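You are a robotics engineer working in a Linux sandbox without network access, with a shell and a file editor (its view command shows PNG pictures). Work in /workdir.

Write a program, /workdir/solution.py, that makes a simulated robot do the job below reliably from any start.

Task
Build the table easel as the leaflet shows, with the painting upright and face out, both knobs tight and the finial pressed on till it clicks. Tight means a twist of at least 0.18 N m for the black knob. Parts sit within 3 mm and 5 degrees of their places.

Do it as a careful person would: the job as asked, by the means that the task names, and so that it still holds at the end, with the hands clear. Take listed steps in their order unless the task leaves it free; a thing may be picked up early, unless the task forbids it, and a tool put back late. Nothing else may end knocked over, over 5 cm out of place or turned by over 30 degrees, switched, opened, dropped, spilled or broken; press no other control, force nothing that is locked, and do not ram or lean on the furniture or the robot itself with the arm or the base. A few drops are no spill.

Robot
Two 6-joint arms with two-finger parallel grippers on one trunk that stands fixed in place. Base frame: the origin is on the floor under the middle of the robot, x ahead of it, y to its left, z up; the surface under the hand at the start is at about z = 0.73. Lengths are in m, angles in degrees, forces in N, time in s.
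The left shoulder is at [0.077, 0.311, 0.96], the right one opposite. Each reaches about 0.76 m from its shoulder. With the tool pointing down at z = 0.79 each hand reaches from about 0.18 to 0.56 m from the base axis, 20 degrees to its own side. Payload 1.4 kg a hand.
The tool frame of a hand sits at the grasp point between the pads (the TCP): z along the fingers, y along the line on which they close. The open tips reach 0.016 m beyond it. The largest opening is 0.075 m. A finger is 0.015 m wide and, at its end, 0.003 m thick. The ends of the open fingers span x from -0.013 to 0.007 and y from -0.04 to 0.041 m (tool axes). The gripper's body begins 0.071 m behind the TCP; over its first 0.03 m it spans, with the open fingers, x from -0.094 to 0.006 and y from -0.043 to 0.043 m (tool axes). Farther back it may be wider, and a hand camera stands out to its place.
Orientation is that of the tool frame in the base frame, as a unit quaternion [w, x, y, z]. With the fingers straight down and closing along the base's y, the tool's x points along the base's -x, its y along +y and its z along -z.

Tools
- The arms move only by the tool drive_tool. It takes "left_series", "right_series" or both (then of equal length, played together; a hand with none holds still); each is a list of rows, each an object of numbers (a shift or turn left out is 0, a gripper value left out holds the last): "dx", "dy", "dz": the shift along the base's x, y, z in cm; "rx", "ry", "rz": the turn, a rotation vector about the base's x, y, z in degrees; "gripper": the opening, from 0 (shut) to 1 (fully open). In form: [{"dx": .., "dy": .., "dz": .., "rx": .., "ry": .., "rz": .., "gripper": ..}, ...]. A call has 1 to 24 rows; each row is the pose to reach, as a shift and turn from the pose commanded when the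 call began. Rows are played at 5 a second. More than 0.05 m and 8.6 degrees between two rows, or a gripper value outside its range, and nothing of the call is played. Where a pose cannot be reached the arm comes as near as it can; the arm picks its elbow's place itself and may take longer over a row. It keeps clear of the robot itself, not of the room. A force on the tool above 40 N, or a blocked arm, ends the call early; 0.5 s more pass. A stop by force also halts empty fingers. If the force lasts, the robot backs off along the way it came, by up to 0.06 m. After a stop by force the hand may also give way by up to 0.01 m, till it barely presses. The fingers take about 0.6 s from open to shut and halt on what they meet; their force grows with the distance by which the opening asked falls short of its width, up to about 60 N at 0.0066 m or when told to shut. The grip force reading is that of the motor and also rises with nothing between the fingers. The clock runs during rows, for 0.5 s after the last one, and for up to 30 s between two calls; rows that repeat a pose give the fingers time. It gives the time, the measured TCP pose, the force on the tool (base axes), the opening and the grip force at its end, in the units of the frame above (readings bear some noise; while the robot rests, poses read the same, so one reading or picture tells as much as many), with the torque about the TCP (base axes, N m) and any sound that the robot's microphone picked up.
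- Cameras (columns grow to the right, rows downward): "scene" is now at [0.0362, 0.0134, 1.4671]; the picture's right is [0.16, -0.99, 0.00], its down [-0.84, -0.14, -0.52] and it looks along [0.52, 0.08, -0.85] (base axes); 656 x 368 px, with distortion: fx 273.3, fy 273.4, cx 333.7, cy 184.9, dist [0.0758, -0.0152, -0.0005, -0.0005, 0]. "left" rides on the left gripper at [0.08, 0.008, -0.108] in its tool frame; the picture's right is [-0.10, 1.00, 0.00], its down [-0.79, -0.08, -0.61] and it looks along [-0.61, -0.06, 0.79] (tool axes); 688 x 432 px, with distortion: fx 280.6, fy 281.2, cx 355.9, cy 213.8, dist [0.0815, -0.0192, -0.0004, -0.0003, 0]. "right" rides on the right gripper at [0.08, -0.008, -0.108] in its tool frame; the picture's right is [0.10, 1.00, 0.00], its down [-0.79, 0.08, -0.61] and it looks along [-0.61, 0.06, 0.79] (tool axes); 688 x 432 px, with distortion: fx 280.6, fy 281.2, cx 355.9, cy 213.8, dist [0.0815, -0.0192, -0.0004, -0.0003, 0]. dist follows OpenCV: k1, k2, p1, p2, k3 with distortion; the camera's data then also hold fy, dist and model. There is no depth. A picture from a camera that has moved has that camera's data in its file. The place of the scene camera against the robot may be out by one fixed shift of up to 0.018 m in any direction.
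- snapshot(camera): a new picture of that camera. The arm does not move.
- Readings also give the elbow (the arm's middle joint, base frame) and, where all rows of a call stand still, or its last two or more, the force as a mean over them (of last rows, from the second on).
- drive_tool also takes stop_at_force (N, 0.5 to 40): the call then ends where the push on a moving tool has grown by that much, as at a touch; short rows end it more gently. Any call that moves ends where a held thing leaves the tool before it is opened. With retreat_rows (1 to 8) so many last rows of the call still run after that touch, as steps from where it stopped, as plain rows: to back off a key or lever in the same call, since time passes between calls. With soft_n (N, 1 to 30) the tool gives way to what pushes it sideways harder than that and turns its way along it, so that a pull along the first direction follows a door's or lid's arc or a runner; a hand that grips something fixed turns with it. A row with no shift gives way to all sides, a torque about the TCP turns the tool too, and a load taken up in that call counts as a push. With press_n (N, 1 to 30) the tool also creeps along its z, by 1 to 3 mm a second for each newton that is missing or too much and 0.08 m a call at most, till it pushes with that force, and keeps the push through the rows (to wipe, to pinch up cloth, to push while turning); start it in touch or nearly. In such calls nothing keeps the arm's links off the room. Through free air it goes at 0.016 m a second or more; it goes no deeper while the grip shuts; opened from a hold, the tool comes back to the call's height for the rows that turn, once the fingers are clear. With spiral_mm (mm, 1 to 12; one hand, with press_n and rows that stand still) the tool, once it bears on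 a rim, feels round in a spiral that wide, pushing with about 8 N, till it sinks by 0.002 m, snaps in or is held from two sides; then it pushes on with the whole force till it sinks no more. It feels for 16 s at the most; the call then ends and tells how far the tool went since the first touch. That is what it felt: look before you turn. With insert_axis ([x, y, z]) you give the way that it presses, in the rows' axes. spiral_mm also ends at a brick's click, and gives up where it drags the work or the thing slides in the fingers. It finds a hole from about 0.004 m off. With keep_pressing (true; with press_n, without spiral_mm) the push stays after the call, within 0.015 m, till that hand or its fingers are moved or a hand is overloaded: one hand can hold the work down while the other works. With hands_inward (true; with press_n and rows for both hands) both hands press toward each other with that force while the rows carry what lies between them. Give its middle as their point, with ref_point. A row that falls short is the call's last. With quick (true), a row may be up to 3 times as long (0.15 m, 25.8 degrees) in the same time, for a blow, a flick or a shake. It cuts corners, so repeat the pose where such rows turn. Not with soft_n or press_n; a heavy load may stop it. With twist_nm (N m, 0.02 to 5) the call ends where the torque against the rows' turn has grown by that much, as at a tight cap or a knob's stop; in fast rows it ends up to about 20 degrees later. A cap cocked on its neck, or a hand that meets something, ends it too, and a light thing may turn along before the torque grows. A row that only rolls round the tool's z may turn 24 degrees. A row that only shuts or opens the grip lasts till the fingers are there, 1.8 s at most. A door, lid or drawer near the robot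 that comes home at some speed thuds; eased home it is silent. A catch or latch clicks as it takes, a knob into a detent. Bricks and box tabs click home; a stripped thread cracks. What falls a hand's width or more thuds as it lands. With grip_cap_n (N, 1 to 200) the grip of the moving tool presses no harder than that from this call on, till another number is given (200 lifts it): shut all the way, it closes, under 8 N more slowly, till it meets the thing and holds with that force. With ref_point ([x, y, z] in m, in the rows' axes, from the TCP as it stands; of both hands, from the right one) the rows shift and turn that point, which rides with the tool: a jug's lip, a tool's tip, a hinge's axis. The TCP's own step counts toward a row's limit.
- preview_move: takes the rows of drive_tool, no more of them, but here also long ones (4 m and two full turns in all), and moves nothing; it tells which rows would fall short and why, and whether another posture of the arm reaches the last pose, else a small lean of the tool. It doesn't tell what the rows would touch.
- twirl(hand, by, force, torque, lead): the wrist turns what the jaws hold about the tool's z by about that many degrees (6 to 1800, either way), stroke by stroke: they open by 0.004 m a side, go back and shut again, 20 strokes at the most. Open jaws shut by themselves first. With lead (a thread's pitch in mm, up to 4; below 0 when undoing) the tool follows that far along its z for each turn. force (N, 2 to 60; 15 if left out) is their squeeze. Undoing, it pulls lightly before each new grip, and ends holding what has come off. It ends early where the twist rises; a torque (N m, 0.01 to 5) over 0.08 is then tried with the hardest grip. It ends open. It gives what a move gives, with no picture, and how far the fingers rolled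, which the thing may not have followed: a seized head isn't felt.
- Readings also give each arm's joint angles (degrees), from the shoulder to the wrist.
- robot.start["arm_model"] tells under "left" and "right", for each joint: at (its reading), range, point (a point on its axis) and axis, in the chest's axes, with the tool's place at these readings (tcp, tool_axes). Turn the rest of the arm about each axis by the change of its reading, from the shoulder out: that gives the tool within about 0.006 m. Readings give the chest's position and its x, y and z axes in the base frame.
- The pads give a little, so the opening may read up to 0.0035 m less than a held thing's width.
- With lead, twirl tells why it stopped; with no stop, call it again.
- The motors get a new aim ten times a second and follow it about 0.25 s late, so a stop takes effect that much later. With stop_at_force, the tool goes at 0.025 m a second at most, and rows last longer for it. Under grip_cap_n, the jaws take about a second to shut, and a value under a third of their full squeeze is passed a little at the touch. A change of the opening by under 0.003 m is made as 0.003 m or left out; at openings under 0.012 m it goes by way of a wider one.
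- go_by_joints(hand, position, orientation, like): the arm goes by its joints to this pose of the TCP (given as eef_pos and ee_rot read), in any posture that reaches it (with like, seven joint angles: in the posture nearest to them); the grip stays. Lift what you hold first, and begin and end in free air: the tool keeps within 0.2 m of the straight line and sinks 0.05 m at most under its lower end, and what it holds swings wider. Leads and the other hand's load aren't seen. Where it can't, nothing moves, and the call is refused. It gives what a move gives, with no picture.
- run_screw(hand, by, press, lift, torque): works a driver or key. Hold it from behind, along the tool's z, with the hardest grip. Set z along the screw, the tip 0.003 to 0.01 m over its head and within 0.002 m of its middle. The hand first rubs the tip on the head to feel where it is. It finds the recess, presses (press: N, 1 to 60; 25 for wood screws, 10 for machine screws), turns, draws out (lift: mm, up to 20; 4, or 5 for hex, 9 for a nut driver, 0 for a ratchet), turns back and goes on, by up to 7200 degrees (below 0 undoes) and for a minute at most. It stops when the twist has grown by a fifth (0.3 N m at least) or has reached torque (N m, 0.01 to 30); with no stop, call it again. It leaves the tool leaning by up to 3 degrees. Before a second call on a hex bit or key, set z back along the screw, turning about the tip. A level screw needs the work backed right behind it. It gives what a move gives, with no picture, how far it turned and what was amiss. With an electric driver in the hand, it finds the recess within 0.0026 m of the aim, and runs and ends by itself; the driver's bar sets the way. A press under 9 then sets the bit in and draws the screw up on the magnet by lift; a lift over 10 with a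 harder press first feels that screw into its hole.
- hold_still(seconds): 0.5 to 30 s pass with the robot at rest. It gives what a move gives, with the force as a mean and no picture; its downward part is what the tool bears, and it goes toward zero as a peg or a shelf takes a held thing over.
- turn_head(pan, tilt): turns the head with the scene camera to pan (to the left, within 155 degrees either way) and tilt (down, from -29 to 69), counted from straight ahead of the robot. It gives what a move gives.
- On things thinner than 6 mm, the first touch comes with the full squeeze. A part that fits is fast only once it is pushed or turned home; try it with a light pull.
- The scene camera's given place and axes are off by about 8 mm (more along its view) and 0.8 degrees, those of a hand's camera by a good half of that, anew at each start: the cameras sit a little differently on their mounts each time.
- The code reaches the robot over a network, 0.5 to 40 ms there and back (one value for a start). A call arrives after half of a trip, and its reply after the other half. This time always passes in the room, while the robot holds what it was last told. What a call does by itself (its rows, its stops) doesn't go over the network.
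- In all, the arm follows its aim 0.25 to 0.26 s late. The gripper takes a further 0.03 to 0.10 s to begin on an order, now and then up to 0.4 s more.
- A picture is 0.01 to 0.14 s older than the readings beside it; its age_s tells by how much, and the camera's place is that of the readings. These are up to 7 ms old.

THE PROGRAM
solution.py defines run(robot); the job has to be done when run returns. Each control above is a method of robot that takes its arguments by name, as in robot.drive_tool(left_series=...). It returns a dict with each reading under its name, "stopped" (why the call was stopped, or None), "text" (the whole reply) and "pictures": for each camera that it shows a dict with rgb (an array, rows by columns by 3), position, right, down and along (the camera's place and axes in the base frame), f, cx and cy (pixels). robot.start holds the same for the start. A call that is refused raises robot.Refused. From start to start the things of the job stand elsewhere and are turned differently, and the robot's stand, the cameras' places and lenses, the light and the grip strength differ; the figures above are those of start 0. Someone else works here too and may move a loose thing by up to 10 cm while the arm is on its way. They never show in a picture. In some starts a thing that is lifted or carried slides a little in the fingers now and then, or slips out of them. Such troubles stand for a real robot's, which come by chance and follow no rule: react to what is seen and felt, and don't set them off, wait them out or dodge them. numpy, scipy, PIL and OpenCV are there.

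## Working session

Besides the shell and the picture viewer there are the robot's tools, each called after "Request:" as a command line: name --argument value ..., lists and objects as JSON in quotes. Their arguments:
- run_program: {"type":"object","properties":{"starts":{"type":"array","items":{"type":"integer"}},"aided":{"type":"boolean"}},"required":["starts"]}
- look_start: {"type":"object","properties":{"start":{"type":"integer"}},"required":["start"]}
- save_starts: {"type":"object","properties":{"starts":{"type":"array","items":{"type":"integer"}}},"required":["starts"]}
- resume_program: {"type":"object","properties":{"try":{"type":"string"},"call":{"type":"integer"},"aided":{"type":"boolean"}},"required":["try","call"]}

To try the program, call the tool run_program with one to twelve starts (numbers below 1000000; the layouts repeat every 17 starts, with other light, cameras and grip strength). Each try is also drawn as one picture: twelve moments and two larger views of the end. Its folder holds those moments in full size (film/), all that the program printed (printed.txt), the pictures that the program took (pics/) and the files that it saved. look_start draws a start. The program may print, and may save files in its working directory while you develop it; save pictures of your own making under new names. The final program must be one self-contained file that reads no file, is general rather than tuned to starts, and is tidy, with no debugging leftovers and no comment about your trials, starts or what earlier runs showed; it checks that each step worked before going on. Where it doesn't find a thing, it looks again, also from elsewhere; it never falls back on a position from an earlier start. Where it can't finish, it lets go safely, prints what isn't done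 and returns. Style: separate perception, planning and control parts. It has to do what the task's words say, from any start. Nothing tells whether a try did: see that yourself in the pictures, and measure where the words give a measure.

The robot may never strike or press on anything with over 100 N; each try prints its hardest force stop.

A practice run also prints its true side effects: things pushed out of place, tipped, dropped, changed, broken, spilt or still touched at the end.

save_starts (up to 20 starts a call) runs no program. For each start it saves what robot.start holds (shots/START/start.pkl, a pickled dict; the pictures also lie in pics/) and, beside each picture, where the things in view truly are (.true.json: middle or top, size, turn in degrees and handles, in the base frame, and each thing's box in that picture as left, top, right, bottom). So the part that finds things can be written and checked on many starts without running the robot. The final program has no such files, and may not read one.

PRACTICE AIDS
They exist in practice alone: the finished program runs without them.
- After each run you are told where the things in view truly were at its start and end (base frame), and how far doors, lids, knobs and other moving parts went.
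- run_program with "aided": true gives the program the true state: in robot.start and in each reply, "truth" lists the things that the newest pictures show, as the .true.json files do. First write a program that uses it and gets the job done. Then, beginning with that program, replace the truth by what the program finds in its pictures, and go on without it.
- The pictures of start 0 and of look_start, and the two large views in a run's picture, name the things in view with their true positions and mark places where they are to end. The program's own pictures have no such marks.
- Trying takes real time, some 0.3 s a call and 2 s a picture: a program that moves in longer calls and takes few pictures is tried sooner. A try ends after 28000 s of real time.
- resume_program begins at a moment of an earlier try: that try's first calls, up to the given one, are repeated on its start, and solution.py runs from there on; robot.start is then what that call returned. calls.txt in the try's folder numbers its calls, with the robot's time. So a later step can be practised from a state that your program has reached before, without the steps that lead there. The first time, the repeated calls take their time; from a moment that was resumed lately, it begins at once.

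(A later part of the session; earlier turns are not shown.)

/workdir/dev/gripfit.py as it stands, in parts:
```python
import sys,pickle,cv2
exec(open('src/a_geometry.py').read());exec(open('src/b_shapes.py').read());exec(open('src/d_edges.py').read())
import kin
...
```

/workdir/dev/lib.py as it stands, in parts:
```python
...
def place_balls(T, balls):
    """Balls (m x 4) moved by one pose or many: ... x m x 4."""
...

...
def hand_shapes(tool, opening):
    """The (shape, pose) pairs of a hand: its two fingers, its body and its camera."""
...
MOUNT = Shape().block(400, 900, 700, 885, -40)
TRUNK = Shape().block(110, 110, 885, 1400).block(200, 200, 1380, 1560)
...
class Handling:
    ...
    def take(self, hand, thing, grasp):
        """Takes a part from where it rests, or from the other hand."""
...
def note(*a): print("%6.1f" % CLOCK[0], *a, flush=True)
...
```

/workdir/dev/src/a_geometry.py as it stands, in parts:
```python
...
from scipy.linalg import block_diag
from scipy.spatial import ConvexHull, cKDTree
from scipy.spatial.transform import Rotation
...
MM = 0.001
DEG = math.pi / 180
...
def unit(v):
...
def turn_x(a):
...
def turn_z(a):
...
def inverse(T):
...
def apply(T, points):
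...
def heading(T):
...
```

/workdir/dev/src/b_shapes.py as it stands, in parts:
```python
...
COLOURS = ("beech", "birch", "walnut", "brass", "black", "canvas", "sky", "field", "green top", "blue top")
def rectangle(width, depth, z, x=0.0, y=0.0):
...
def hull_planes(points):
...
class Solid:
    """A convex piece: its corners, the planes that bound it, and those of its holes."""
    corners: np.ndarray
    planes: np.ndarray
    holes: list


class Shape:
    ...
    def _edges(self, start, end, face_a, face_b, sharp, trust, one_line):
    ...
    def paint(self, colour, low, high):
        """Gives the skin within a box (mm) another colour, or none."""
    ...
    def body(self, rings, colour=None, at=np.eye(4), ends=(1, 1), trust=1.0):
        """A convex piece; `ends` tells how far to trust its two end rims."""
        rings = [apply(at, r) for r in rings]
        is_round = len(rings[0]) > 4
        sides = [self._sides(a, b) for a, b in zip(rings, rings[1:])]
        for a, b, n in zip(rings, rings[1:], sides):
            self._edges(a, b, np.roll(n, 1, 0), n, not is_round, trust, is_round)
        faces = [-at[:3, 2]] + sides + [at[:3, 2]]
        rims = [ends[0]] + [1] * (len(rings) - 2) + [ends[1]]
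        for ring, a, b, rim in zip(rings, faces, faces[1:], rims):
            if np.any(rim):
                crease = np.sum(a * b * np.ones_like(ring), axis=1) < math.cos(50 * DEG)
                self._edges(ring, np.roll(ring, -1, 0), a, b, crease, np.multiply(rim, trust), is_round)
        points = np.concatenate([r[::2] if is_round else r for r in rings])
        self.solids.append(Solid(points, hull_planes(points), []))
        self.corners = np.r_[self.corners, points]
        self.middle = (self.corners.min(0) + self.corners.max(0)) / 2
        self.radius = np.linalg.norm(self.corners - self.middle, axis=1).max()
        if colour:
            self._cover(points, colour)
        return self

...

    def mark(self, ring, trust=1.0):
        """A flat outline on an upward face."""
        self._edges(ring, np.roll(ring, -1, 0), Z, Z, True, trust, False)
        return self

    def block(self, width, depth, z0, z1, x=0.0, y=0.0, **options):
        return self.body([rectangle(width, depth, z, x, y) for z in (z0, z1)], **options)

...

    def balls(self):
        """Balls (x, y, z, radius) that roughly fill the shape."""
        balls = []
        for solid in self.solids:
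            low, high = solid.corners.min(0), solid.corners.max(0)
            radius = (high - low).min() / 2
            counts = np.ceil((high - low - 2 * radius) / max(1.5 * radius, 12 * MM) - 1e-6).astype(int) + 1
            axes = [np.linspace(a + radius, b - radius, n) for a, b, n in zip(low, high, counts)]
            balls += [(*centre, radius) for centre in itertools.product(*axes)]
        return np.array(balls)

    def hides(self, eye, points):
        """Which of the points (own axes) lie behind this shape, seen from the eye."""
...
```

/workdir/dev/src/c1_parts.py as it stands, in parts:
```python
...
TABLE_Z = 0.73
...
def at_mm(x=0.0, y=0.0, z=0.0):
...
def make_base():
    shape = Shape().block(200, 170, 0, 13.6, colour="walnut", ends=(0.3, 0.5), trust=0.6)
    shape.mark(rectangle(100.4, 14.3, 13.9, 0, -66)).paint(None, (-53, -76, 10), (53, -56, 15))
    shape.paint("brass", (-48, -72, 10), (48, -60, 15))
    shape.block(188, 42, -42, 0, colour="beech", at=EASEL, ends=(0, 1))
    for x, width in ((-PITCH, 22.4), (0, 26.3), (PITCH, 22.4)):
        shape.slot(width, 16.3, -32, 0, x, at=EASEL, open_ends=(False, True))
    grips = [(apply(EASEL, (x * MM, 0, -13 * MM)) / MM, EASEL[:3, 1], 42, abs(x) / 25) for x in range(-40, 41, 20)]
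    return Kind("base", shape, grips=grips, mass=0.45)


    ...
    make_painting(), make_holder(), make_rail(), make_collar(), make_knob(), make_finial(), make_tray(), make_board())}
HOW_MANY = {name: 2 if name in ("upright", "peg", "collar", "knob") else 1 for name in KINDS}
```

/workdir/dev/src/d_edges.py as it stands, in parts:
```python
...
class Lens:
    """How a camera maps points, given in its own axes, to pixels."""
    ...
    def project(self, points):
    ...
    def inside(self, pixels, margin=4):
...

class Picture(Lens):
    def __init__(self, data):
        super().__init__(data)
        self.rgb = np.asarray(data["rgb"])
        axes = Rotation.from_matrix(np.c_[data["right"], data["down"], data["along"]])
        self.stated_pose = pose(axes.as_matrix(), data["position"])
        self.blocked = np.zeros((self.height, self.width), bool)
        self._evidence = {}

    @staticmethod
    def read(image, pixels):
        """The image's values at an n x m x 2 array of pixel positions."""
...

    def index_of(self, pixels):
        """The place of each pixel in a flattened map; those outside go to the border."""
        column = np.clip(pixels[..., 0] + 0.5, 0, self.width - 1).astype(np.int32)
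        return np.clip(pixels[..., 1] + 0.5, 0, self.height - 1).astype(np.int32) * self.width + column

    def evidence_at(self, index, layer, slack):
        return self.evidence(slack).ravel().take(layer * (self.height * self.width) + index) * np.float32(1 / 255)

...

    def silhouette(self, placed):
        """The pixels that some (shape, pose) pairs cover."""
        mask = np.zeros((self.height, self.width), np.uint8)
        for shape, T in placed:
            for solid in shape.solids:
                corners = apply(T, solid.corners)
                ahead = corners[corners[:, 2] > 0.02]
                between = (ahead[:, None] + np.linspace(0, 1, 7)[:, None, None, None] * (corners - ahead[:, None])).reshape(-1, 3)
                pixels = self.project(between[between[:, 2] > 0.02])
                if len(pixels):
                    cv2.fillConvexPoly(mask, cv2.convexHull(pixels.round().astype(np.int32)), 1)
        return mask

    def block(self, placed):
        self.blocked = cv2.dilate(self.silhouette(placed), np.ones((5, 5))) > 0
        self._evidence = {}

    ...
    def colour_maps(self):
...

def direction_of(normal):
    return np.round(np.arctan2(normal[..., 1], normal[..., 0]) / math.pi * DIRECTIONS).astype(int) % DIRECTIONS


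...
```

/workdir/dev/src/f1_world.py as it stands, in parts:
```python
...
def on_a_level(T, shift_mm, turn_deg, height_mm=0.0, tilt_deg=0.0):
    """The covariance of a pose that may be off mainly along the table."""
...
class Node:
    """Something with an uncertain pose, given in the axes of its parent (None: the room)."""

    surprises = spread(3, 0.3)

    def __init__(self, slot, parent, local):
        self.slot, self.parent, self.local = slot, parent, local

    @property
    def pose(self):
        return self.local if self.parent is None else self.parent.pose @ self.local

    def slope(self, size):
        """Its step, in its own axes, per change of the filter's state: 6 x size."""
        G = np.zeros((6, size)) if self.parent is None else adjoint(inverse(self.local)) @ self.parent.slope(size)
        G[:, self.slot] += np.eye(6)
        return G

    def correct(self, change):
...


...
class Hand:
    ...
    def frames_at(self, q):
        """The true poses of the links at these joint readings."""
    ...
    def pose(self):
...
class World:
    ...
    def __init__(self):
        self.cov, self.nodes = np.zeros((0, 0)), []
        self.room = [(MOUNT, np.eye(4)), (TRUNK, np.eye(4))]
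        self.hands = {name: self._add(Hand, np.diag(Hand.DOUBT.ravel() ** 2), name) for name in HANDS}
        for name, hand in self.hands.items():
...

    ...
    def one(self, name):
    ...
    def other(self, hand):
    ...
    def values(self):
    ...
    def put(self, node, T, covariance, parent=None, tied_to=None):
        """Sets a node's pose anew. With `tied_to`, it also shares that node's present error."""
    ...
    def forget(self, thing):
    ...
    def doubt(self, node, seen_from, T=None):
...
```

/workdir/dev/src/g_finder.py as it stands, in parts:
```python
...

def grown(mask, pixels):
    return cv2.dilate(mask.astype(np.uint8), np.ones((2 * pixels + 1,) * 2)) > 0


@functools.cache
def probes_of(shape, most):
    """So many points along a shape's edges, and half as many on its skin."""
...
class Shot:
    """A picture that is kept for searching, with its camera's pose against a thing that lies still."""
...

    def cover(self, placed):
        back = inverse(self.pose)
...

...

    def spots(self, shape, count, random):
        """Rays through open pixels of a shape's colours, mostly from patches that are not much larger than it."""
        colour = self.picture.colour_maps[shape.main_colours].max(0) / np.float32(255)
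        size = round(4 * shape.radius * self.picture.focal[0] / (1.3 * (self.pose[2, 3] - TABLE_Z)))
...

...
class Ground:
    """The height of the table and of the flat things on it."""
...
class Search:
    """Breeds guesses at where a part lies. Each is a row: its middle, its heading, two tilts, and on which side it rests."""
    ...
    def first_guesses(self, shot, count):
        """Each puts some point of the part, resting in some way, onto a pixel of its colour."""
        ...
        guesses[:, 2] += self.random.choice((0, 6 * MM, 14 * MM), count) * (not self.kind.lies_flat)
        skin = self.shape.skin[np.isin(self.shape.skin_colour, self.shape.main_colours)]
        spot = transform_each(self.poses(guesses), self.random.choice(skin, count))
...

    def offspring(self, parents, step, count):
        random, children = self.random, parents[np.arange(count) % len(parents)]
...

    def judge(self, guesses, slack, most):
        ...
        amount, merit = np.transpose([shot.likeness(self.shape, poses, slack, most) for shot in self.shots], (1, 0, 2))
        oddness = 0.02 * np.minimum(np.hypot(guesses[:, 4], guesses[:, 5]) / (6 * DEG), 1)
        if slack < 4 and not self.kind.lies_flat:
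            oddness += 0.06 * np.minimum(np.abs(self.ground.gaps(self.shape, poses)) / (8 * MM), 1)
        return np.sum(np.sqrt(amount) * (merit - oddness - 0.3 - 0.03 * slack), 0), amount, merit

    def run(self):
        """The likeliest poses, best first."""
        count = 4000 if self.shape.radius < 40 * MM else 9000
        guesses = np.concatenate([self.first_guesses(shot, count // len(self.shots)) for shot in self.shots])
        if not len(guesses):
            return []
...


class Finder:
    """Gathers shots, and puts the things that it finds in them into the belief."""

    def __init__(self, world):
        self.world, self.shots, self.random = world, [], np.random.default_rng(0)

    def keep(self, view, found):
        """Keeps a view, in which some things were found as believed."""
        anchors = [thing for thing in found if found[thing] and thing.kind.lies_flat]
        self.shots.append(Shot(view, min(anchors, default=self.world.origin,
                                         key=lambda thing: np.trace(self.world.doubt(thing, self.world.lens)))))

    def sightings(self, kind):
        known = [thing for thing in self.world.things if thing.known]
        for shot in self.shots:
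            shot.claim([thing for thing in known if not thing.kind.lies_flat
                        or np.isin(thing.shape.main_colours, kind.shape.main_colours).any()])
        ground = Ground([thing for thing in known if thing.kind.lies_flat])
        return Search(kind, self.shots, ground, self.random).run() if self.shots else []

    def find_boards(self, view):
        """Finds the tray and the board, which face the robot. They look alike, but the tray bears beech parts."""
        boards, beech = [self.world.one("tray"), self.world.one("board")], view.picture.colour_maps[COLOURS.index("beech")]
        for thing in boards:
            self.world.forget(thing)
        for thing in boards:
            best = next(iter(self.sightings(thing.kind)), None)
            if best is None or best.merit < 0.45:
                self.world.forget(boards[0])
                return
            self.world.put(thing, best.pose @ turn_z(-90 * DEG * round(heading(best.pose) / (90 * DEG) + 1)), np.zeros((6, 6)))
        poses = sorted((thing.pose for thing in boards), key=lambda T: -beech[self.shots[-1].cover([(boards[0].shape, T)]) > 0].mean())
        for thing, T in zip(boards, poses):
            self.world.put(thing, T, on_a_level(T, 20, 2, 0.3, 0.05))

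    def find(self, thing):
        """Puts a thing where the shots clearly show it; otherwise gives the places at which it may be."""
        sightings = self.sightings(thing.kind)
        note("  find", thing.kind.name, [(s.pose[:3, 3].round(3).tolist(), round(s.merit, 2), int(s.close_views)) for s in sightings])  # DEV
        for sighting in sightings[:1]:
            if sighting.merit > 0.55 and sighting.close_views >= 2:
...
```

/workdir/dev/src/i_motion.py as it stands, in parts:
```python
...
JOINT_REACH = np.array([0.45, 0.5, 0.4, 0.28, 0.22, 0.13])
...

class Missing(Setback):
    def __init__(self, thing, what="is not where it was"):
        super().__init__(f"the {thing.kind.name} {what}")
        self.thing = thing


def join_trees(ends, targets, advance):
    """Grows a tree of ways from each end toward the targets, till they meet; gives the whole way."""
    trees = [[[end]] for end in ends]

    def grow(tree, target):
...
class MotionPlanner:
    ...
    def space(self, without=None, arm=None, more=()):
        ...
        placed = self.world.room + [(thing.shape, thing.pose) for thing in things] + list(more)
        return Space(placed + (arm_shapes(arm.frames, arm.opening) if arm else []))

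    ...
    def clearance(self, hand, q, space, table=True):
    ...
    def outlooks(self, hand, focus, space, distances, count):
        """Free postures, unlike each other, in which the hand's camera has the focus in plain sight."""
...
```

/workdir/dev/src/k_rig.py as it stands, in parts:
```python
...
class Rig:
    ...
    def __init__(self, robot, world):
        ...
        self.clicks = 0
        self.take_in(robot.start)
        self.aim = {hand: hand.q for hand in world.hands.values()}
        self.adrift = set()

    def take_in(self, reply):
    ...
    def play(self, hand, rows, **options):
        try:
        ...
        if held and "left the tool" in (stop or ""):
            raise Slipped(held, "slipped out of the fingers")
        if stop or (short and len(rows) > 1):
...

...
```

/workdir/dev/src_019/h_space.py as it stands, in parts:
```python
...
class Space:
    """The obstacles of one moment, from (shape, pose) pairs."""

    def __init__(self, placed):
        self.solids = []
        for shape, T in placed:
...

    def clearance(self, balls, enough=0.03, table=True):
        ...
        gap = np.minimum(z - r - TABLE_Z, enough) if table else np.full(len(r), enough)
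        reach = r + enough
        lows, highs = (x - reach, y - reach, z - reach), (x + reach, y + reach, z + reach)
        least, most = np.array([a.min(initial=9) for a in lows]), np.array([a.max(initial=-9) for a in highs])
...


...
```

View /tmp/lk.png

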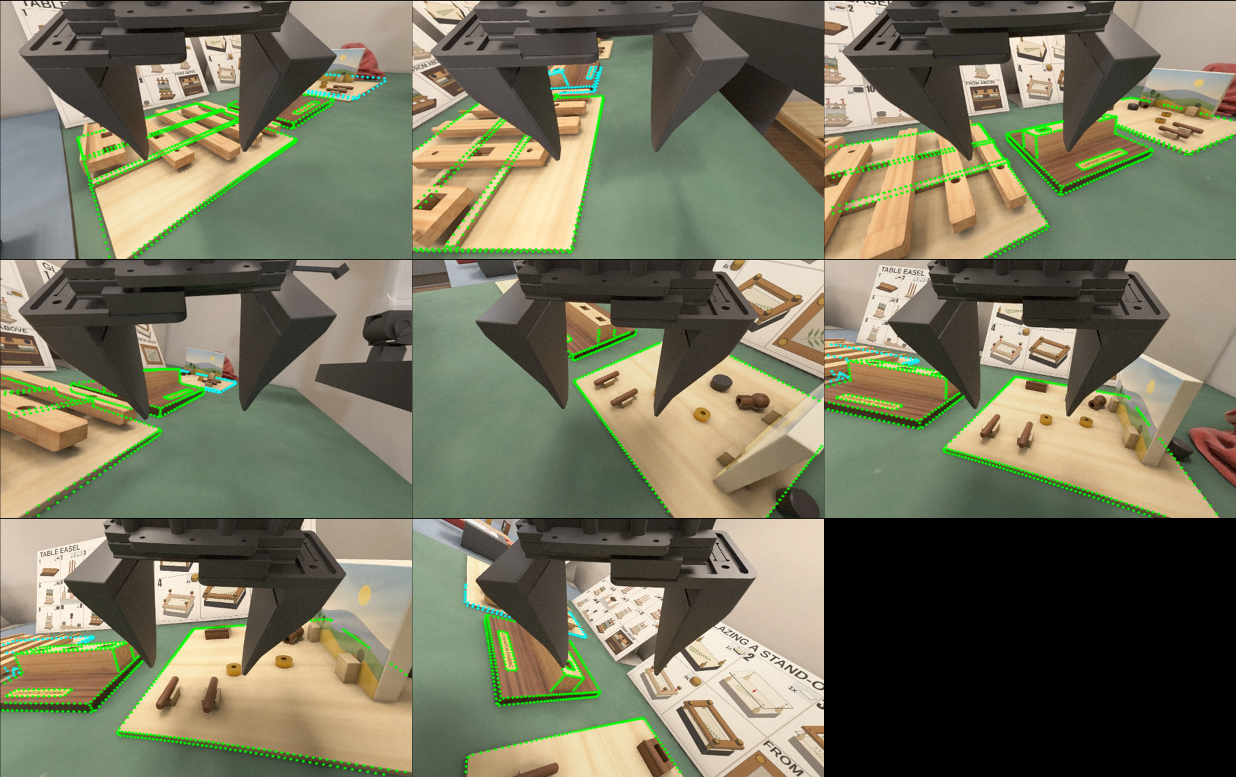

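```bash
cd /workdir/dev; python - <<'E'
p='src/b_shapes.py';s=open(p).read()
s=s.replace('''    planes: np.ndarray
    holes: list
''','''    planes: np.ndarray
    holes: list
    colour: str = None
''').replace("self.solids.append(Solid(points, hull_planes(points), []))","self.solids.append(Solid(points, hull_planes(points), [], colour))")
s=s.replace('''    def mark(self, ring, trust=1.0):
        """A flat outline on an upward face."""
        self._edges(ring, np.roll(ring, -1, 0), Z, Z, True, trust, False)
''','''    def label(self, ring, colour):
        """A flat label on an upward face."""
        self._edges(ring, np.roll(ring, -1, 0), Z, Z, True, 1.0, False)
        points = np.r_[ring, ring - 0.05 * MM * Z]
        self.solids.append(Solid(points, hull_planes(points), [], colour))
''')
a=s.index("    @property\n    def main_colours");b=s.index("    def balls(self)")
s=s[:a]+'''    @property
    def colours(self):
        return np.unique(self.skin_colour[self.skin_colour >= 0])

'''+s[b:]
open(p,'w').write(s)

p='src/c1_parts.py';s=open(p).read()
s=s.replace('''shape.mark(rectangle(100.4, 14.3, 13.9, 0, -66)).paint(None, (-53, -76, 10), (53, -56, 15))
    shape.paint("brass", (-48, -72, 10), (48, -60, 15))''','''shape.label(rectangle(100.4, 14.3, 13.9, 0, -66), "brass").paint(None, (-53, -76, 10), (53, -56, 15))''')
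s=s.replace('''HOW_MANY =''','''# Where the board's cradles and blocks hold a part.
SEATS = {"peg": [at_mm(x, -100, 19) @ turn_x(90 * DEG) for x in (-100, -50)],
         "painting": [at_mm(100, 0, 6) @ turn_z(side * 90 * DEG) for side in (-1, 1)]}
HOW_MANY =''')
open(p,'w').write(s)

p='src/d_edges.py';s=open(p).read()
a=s.index("    def silhouette(");b=s.index("    def block(")
sil='''    def silhouette(self, placed, colours=None):
        """The pixels that some (shape, pose) pairs cover, or their pieces of some colours."""
        mask = np.zeros((self.height, self.width), np.uint8)
        for shape, T in placed:
            for solid in shape.solids:
                corners = apply(T, solid.corners)
                ahead = corners[corners[:, 2] > 0.02]
                between = (ahead[:, None] + np.linspace(0, 1, 7)[:, None, None, None] * (corners - ahead[:, None])).reshape(-1, 3)
                pixels = self.project(between[between[:, 2] > 0.02])
                if len(pixels) and (colours is None or solid.colour in colours):
                    cv2.fillConvexPoly(mask, cv2.convexHull(pixels.round().astype(np.int32)), 1)
        return mask > 0

'''
s=s[:a]+s[b:]
a=s.index("    def index_of(");b=s.index("    def evidence_at(")
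idx=s[a:b];s=s[:a]+s[b:]
s=s.replace("\n\nclass Picture(Lens):","\n"+idx+sil.rstrip("\n")+"\n\n\nclass Picture(Lens):")
s=s.replace("self.blocked = cv2.dilate(self.silhouette(placed), np.ones((5, 5))) > 0","self.blocked = grown(self.silhouette(placed), 2)")
s=s.replace('''def direction_of(''','''def grown(mask, steps):
    return cv2.dilate(mask.astype(np.uint8), np.ones((2 * steps + 1,) * 2)) > 0


def direction_of(''')
open(p,'w').write(s)

p='src/g_finder.py';s=open(p).read()
a=s.index("def grown(");b=s.index("@functools.cache\ndef probes_of");s=s[:a]+s[b:]
s=s.replace("shape.main_colours].max","shape.colours].max").replace("self.shape.skin[np.isin(self.shape.skin_colour, self.shape.main_colours)]","self.shape.skin[self.shape.skin_colour >= 0]")
a=s.index("    def cover(");b=s.index("    def spots(")
s=s[:a]+'''    def cover(self, placed, colours=None):
        back = inverse(self.pose)
        return self.picture.silhouette([(shape, back @ T) for shape, T in placed], colours)

    def claim(self, things, sought):
        """Leaves open the pixels that show none of these things, or a flat one in another colour than the sought shape's."""
        flat, others = ([(thing.shape, thing.pose) for thing in things if thing.kind.lies_flat == is_flat] for is_flat in (True, False))
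        self.open = ~self.unseen & ~grown(self.cover(others) | self.cover(flat, [COLOURS[k] for k in sought.colours]), 1)

'''+s[b:]
s=s.replace('''    def offspring(''','''    def guess_at(self, T):
        rest = np.argmax(self.rests[:, 2, :3] @ T[2, :3])
        return np.r_[apply(T, self.shape.middle), heading(T @ inverse(self.rests[rest])), 0, 0, rest]

    def offspring(''')
s=s.replace('''        oddness = 0.02 * np.minimum(np.hypot(guesses[:, 4], guesses[:, 5]) / (6 * DEG), 1)
        if slack < 4 and not self.kind.lies_flat:
            oddness += 0.06 * np.minimum(np.abs(self.ground.gaps(self.shape, poses)) / (8 * MM), 1)
''','''        oddness = 0.02 * np.minimum(np.hypot(guesses[:, 4], guesses[:, 5]) / (6 * DEG), 1) + 0.04 * (guesses[:, 6] > 0) * self.kind.usually_upright
        if slack < 4 and not self.kind.lies_flat:
            oddness += np.interp(self.ground.gaps(self.shape, poses), (-8 * MM, 0, 8 * MM), (0.1, 0, 0.06))
''').replace(" * self.kind.usually_upright","")
s=s.replace('''    def run(self):
        """The likeliest poses, best first."""
        count = 4000 if self.shape.radius < 40 * MM else 9000
        guesses = np.concatenate([self.first_guesses(shot, count // len(self.shots)) for shot in self.shots])
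''','''    def run(self, hints=()):
        """The likeliest poses, best first."""
        count = 4000 if self.shape.radius < 40 * MM else 9000
        guesses = np.concatenate([self.first_guesses(shot, count // len(self.shots)) for shot in self.shots]
                                 + [self.offspring(self.guess_at(T)[None], 2 * self.pixel, 100) for T in hints])
''')
s=s[:s.index("class Finder:")]+'''class Finder:
    """Gathers shots, and puts the things that it finds in them into the belief."""

    def __init__(self, world):
        self.world, self.shots, self.random = world, [], np.random.default_rng(0)

    def keep(self, view, found=()):
        """Keeps a view, in which some things were found as believed."""
        anchors = [thing for thing in found if found[thing] and thing.kind.lies_flat]
        self.shots.append(Shot(view, min(anchors, default=self.world.origin,
                                         key=lambda thing: np.trace(self.world.doubt(thing, self.world.lens)))))

    def sightings(self, kind):
        known, board = [thing for thing in self.world.things if thing.known], self.world.one("board")
        for shot in self.shots:
            shot.claim(known, kind.shape)
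        seats = [board.pose @ seat for seat in SEATS.get(kind.name, ()) if board.known]
        return Search(kind, self.shots, Ground([thing for thing in known if thing.kind.lies_flat]), self.random).run(seats)

    def find_flat(self, thing):
        best = next(iter(self.sightings(thing.kind)), None)
        note("  find", thing.kind.name, best and (best.pose[:2, 3].round(3).tolist(), round(heading(best.pose) / DEG), round(float(best.merit), 2)))  # DEV
        if best and best.merit > 0.45:
            self.world.put(thing, best.pose, on_a_level(best.pose, 20, 2, 0.3, 0.05))

    def find_boards(self):
        """Finds the tray and the board, which face the robot. They look alike, but the tray bears beech parts."""
        boards, shot = [self.world.one("tray"), self.world.one("board")], self.shots[-1]
        for thing in boards[::-1]:
            self.find_flat(thing)
        poses = [thing.pose @ turn_z(-90 * DEG * round(heading(thing.pose) / (90 * DEG) + 1)) for thing in boards if thing.known]
        poses.sort(key=lambda T: -shot.picture.colour_maps[COLOURS.index("beech")][shot.cover([(boards[0].shape, T)])].mean())
        for k, thing in enumerate(boards):
            self.world.forget(thing)
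            if len(poses) == 2:
                self.world.put(thing, poses[k], on_a_level(poses[k], 20, 2, 0.3, 0.05))

    def accept(self, thing, T):
        anchor = min((shot.anchor for shot in self.shots), key=lambda node: np.linalg.norm(node.pose[:3, 3] - T[:3, 3]))
        tilt = min(4, 0.07 / thing.shape.radius)
        self.world.put(thing, T, on_a_level(T, 1.2, 1.5 * tilt, 1.0, tilt), None, anchor)

    def find_parts(self):
        """Finds the missing parts that the shots clearly show, the clearest first. Gives places where the others may be."""
        while True:
            missing = {thing.kind: thing for thing in self.world.things if not thing.known and not thing.kind.lies_flat}
            best = [(sighting, thing) for kind, thing in missing.items() for sighting in self.sightings(kind)[:1]]
            best.sort(key=lambda pair: -pair[0].merit)
            note("  find", [(t.kind.name, (s.pose[:3, 3] * 1e3).round().astype(int).tolist(), round(float(s.merit), 2), int(s.close_views)) for s, t in best])  # DEV
            taken = np.zeros((0, 4))
            for sighting, thing in best:
                balls = place_balls(sighting.pose, thing.kind.balls)
                overlap = taken[:, None, 3] + balls[:, 3] - np.linalg.norm(taken[:, None, :3] - balls[:, :3], axis=2)
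                if sighting.merit > 0.56 and sighting.close_views >= 2 and overlap.max(initial=0) < 4 * MM:
                    self.accept(thing, sighting.pose)
                taken = np.r_[taken, balls]
            if not any(thing.known for thing in missing.values()):
                return [apply(sighting.pose, thing.shape.middle) for sighting, thing in best if sighting.merit > 0.4]


# ======================================================================
# Perception, part 6: what else stands about
# ======================================================================

class Clutter:
    """Whatever is no part of the job, as columns that stand on a grid."""

    CELL, LOW, TALL, GIVE = 0.008, 0.15, 0.55, 0.006
    XS, YS, ZS = np.arange(0.0, 0.95, CELL), np.arange(-0.9, 0.9, CELL), np.arange(CELL / 2, TALL + 0.05, CELL)

    def __init__(self, heights):
        self.heights = heights
        self.distance = (distance_transform_edt(self.ZS > heights[..., None]) * self.CELL + self.GIVE - self.CELL / 2).astype(np.float32)

    def gaps(self, x, y, z):
        cells = [np.clip((value - axis[0]) / self.CELL + 0.5, 0, len(axis) - 1).astype(np.int32)
                 for value, axis in ((x, self.XS), (y, self.YS), (z - TABLE_Z, self.ZS))]
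        return self.distance[tuple(cells)]

    @classmethod
    def unseen(cls):
        """Before any look, only the air over the table counts as free."""
        return cls(np.where((cls.XS[:, None] < 0.68) & (np.abs(cls.YS) < 0.62), cls.LOW, cls.TALL))

    @classmethod
    def seen_in(cls, shots, things):
        """Cuts away all that any shot sees through, to a table top or a board."""
        cells = np.stack(np.meshgrid(cls.XS, cls.YS, cls.ZS[::2] + TABLE_Z, indexing="ij"), -1).astype(np.float32)
        cut, strange = np.zeros((2,) + cells.shape[:3], bool)
        placed = [(thing.shape, thing.pose) for thing in things]
        for shot in shots:
            picture, boards = shot.picture, shot.cover(placed, ["birch"])
            colour = dict(zip(COLOURS, picture.colour_maps > 150))
            bare = ~grown(~(colour["green top"] | colour["blue top"] | colour["birch"] & boards), 1) & ~shot.unseen
            back = inverse(shot.pose).astype(np.float32)
            points = cells @ back[:3, :3].T + back[:3, 3]
            index = picture.index_of(picture.project(points))
            cut |= bare.take(index) & (points[..., 2] > 0.02)
            strange |= ~(grown(bare | shot.cover(placed), 3) | shot.unseen).take(index) & (points[..., 2] > 0.02)
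        strange[:, np.abs(cls.YS) > 0.62] = True
        heights = np.cumprod(strange & ~cut, 2).sum(2) * 2 * cls.CELL
        near = (cls.XS[:, None] < 0.35) & (np.abs(cls.YS) < 0.6)
        heights = np.minimum(heights, np.where(near, cls.LOW, cls.TALL))
        feet = np.concatenate([cells[:, :, 0], np.full(heights.shape + (1,), 6 * MM)], -1)
        heights[Space(placed).clearance(feet[..., None, :], table=False) < 0] = 0
        return cls(cv2.morphologyEx(heights, cv2.MORPH_OPEN, np.ones((3, 3))))
'''
open(p,'w').write(s)
p='src/a_geometry.py';s=open(p).read()
s=s.replace("from scipy.spatial import Conv","from scipy.ndimage import distance_transform_edt\nfrom scipy.spatial import Conv")
open(p,'w').write(s)
p='src/h_space.py';s=open(p).read()
s=s.replace('''from (shape, pose) pairs."""

    def __init__(self, placed):
        self.solids = []''','''from (shape, pose) pairs and maybe the clutter."""

    def __init__(self, placed, clutter=None):
        self.solids, self.clutter = [], clutter''').replace('''        reach = r + enough
''','''        if self.clutter:
            gap = np.minimum(gap, self.clutter.gaps(x, y, z) - r)
        reach = r + enough
''')
open(p,'w').write(s)
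p='src/f1_world.py';s=open(p).read()
s=s.replace("        self.room = [(MOUNT, np.eye(4)), (TRUNK, np.eye(4))]\n","        self.room, self.clutter = [(MOUNT, np.eye(4)), (TRUNK, np.eye(4))], None\n")
open(p,'w').write(s)
p='src/i_motion.py';s=open(p).read()
s=s.replace("if arm else []))","if arm else []), self.world.clutter)")
s=s.replace('''class Missing(Setback):
    def __init__(self, thing, what="is not where it was"):
        super().__init__(f"the {thing.kind.name} {what}")
        self.thing = thing
''','''class Missing(Setback):
    def __init__(self, thing, what="is not where it was"):
        super().__init__(f"the {thing.kind.name} {what}")
        self.thing = thing


class Slipped(Missing):
    def __init__(self, thing):
        super().__init__(thing, "slipped out of the fingers")
''')
s+='''
    def sight(self, lens, camera, unseen, points):
        """How well (0 to 1) a camera at that pose sees each point, and from which direction."""
        local = apply(inverse(camera), points)
        way, distance = unit(camera[:3, 3] - points), np.linalg.norm(local, axis=1)
        pixels = lens.project(local)
        seen = (local[:, 2] > 0.05) & lens.inside(pixels, 20) & ~unseen.take(lens.index_of(pixels))
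        for thing in self.world.things:
            if thing.known and apply(thing.pose, thing.shape.corners)[:, 2].max() > TABLE_Z + 0.045:
                back = inverse(thing.pose)
                seen &= ~thing.shape.hides(apply(back, camera[:3, 3]), apply(back, points))
        return seen * np.clip(way[:, 2] / 0.8, 0, 1) * np.minimum(0.3 / distance, 1) ** 2, way

    def best_overview(self, hand, points, shots):
        """The posture whose picture adds the most to what the shots show of some points, and how much that is."""
        earlier = [self.sight(shot.picture, shot.pose, shot.unseen, points) for shot in shots]
        fingers = grown(hand.lens.silhouette(hand_shapes(inverse(hand.camera.local), hand.opening)[:3]), 12)

        def gain(posture):
            quality, way = self.sight(hand.lens, hand.frames_at(posture)[6] @ hand.camera.local, fingers, points)
            for seen, before in earlier:
                quality = quality * (1 - seen * (0.5 + 0.5 * np.exp(-np.sum((way - before) ** 2, 1) / 0.4 ** 2)))
            return quality.sum() / (1 + 0.15 * np.linalg.norm((posture - hand.q) * JOINT_REACH))

        need = np.prod([1 - 0.6 * seen for seen, _ in earlier], 0) * np.exp(-np.linalg.norm(points - hand.shoulder.pose[:3, 3], axis=1) / 0.15)
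        space = self.space(arm=self.world.other(hand))
        postures = [posture for focus in self.random.choice(points, 4, p=need / need.sum())
                    for posture in self.outlooks(hand, focus, space, (0.22, 0.42), 30)]
        return max(((posture, gain(posture)) for posture in postures), key=lambda pair: pair[1], default=(None, 0.0))
'''
open(p,'w').write(s)
p='src/k_rig.py';s=open(p).read()
s=s.replace('raise Slipped(held, "slipped out of the fingers")','raise Slipped(held)')
s=s.replace('''        self.take_in(robot.start)
''','''        self.take_in(robot.start)
        for name, hand in world.hands.items():
            hand.lens = Lens(robot.start["pictures"][name])
''')
s+='''
    def turn_head(self, pan, tilt):
        self.take_in(self.robot.turn_head(pan=pan, tilt=tilt))
'''
open(p,'w').write(s)
E
python build.py
```

```text
3063 lines
```

```bash
cd /workdir && wc -l dev/src/*.py dev/*.py | tail -70
```

```text
   252 dev/src/d_edges.py
    39 dev/src/e_colours.py
   251 dev/src/f1_world.py
   255 dev/src/f2_view.py
   314 dev/src/g_finder.py
    87 dev/src/h_space.py
   188 dev/src/i_motion.py
   237 dev/src/j_routes.py
    86 dev/src/j_site.py
   158 dev/src/k_rig.py
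   142 dev/src/l_skills.py
   351 dev/src/m_fitting.py
    35 dev/arm0.py
    41 dev/armfit.py
    30 dev/armfit2.py
    18 dev/ba0.py
    58 dev/ba1.py
    17 dev/ba2.py
    24 dev/ba3.py
    16 dev/build.py
    21 dev/col1.py
    23 dev/col2.py
    27 dev/col3.py
    13 dev/col4.py
    14 dev/dbg1.py
    12 dev/dbg2.py
    59 dev/devtail.py
    25 dev/dimfit.py
    49 dev/dimfit2.py
    75 dev/exp1.py
    15 dev/fd1.py
    31 dev/fd2.py
    24 dev/fr2.py
     9 dev/fr3.py
    16 dev/fr4.py
    16 dev/fric.py
    24 dev/gauge.py
    29 dev/gripfit.py
    52 dev/gripfit2.py
    39 dev/kin.py
    15 dev/kin0.py
    16 dev/leaf.py
  3124 dev/lib.py
    20 dev/lk.py
    10 dev/lz.py
    48 dev/models0.py
     8 dev/mv.py
    32 dev/plan_grip.py
    20 dev/plan_views.py
    40 dev/plan_views2.py
    10 dev/q.py
     7 dev/r1.py
    14 dev/r2.py
     7 dev/r3.py
    42 dev/reach.py
    22 dev/replay0.py
    34 dev/replay1.py
    13 dev/rt1.py
    78 dev/sfm.py
    11 dev/sheet.py
    26 dev/site1.py
     9 dev/site2.py
     8 dev/site3.py
    19 dev/t1.py
     8 dev/t2.py
    44 dev/tools.py
     8 dev/tr.py
    18 dev/util.py
     9 dev/zoom.py
  7575 total
```

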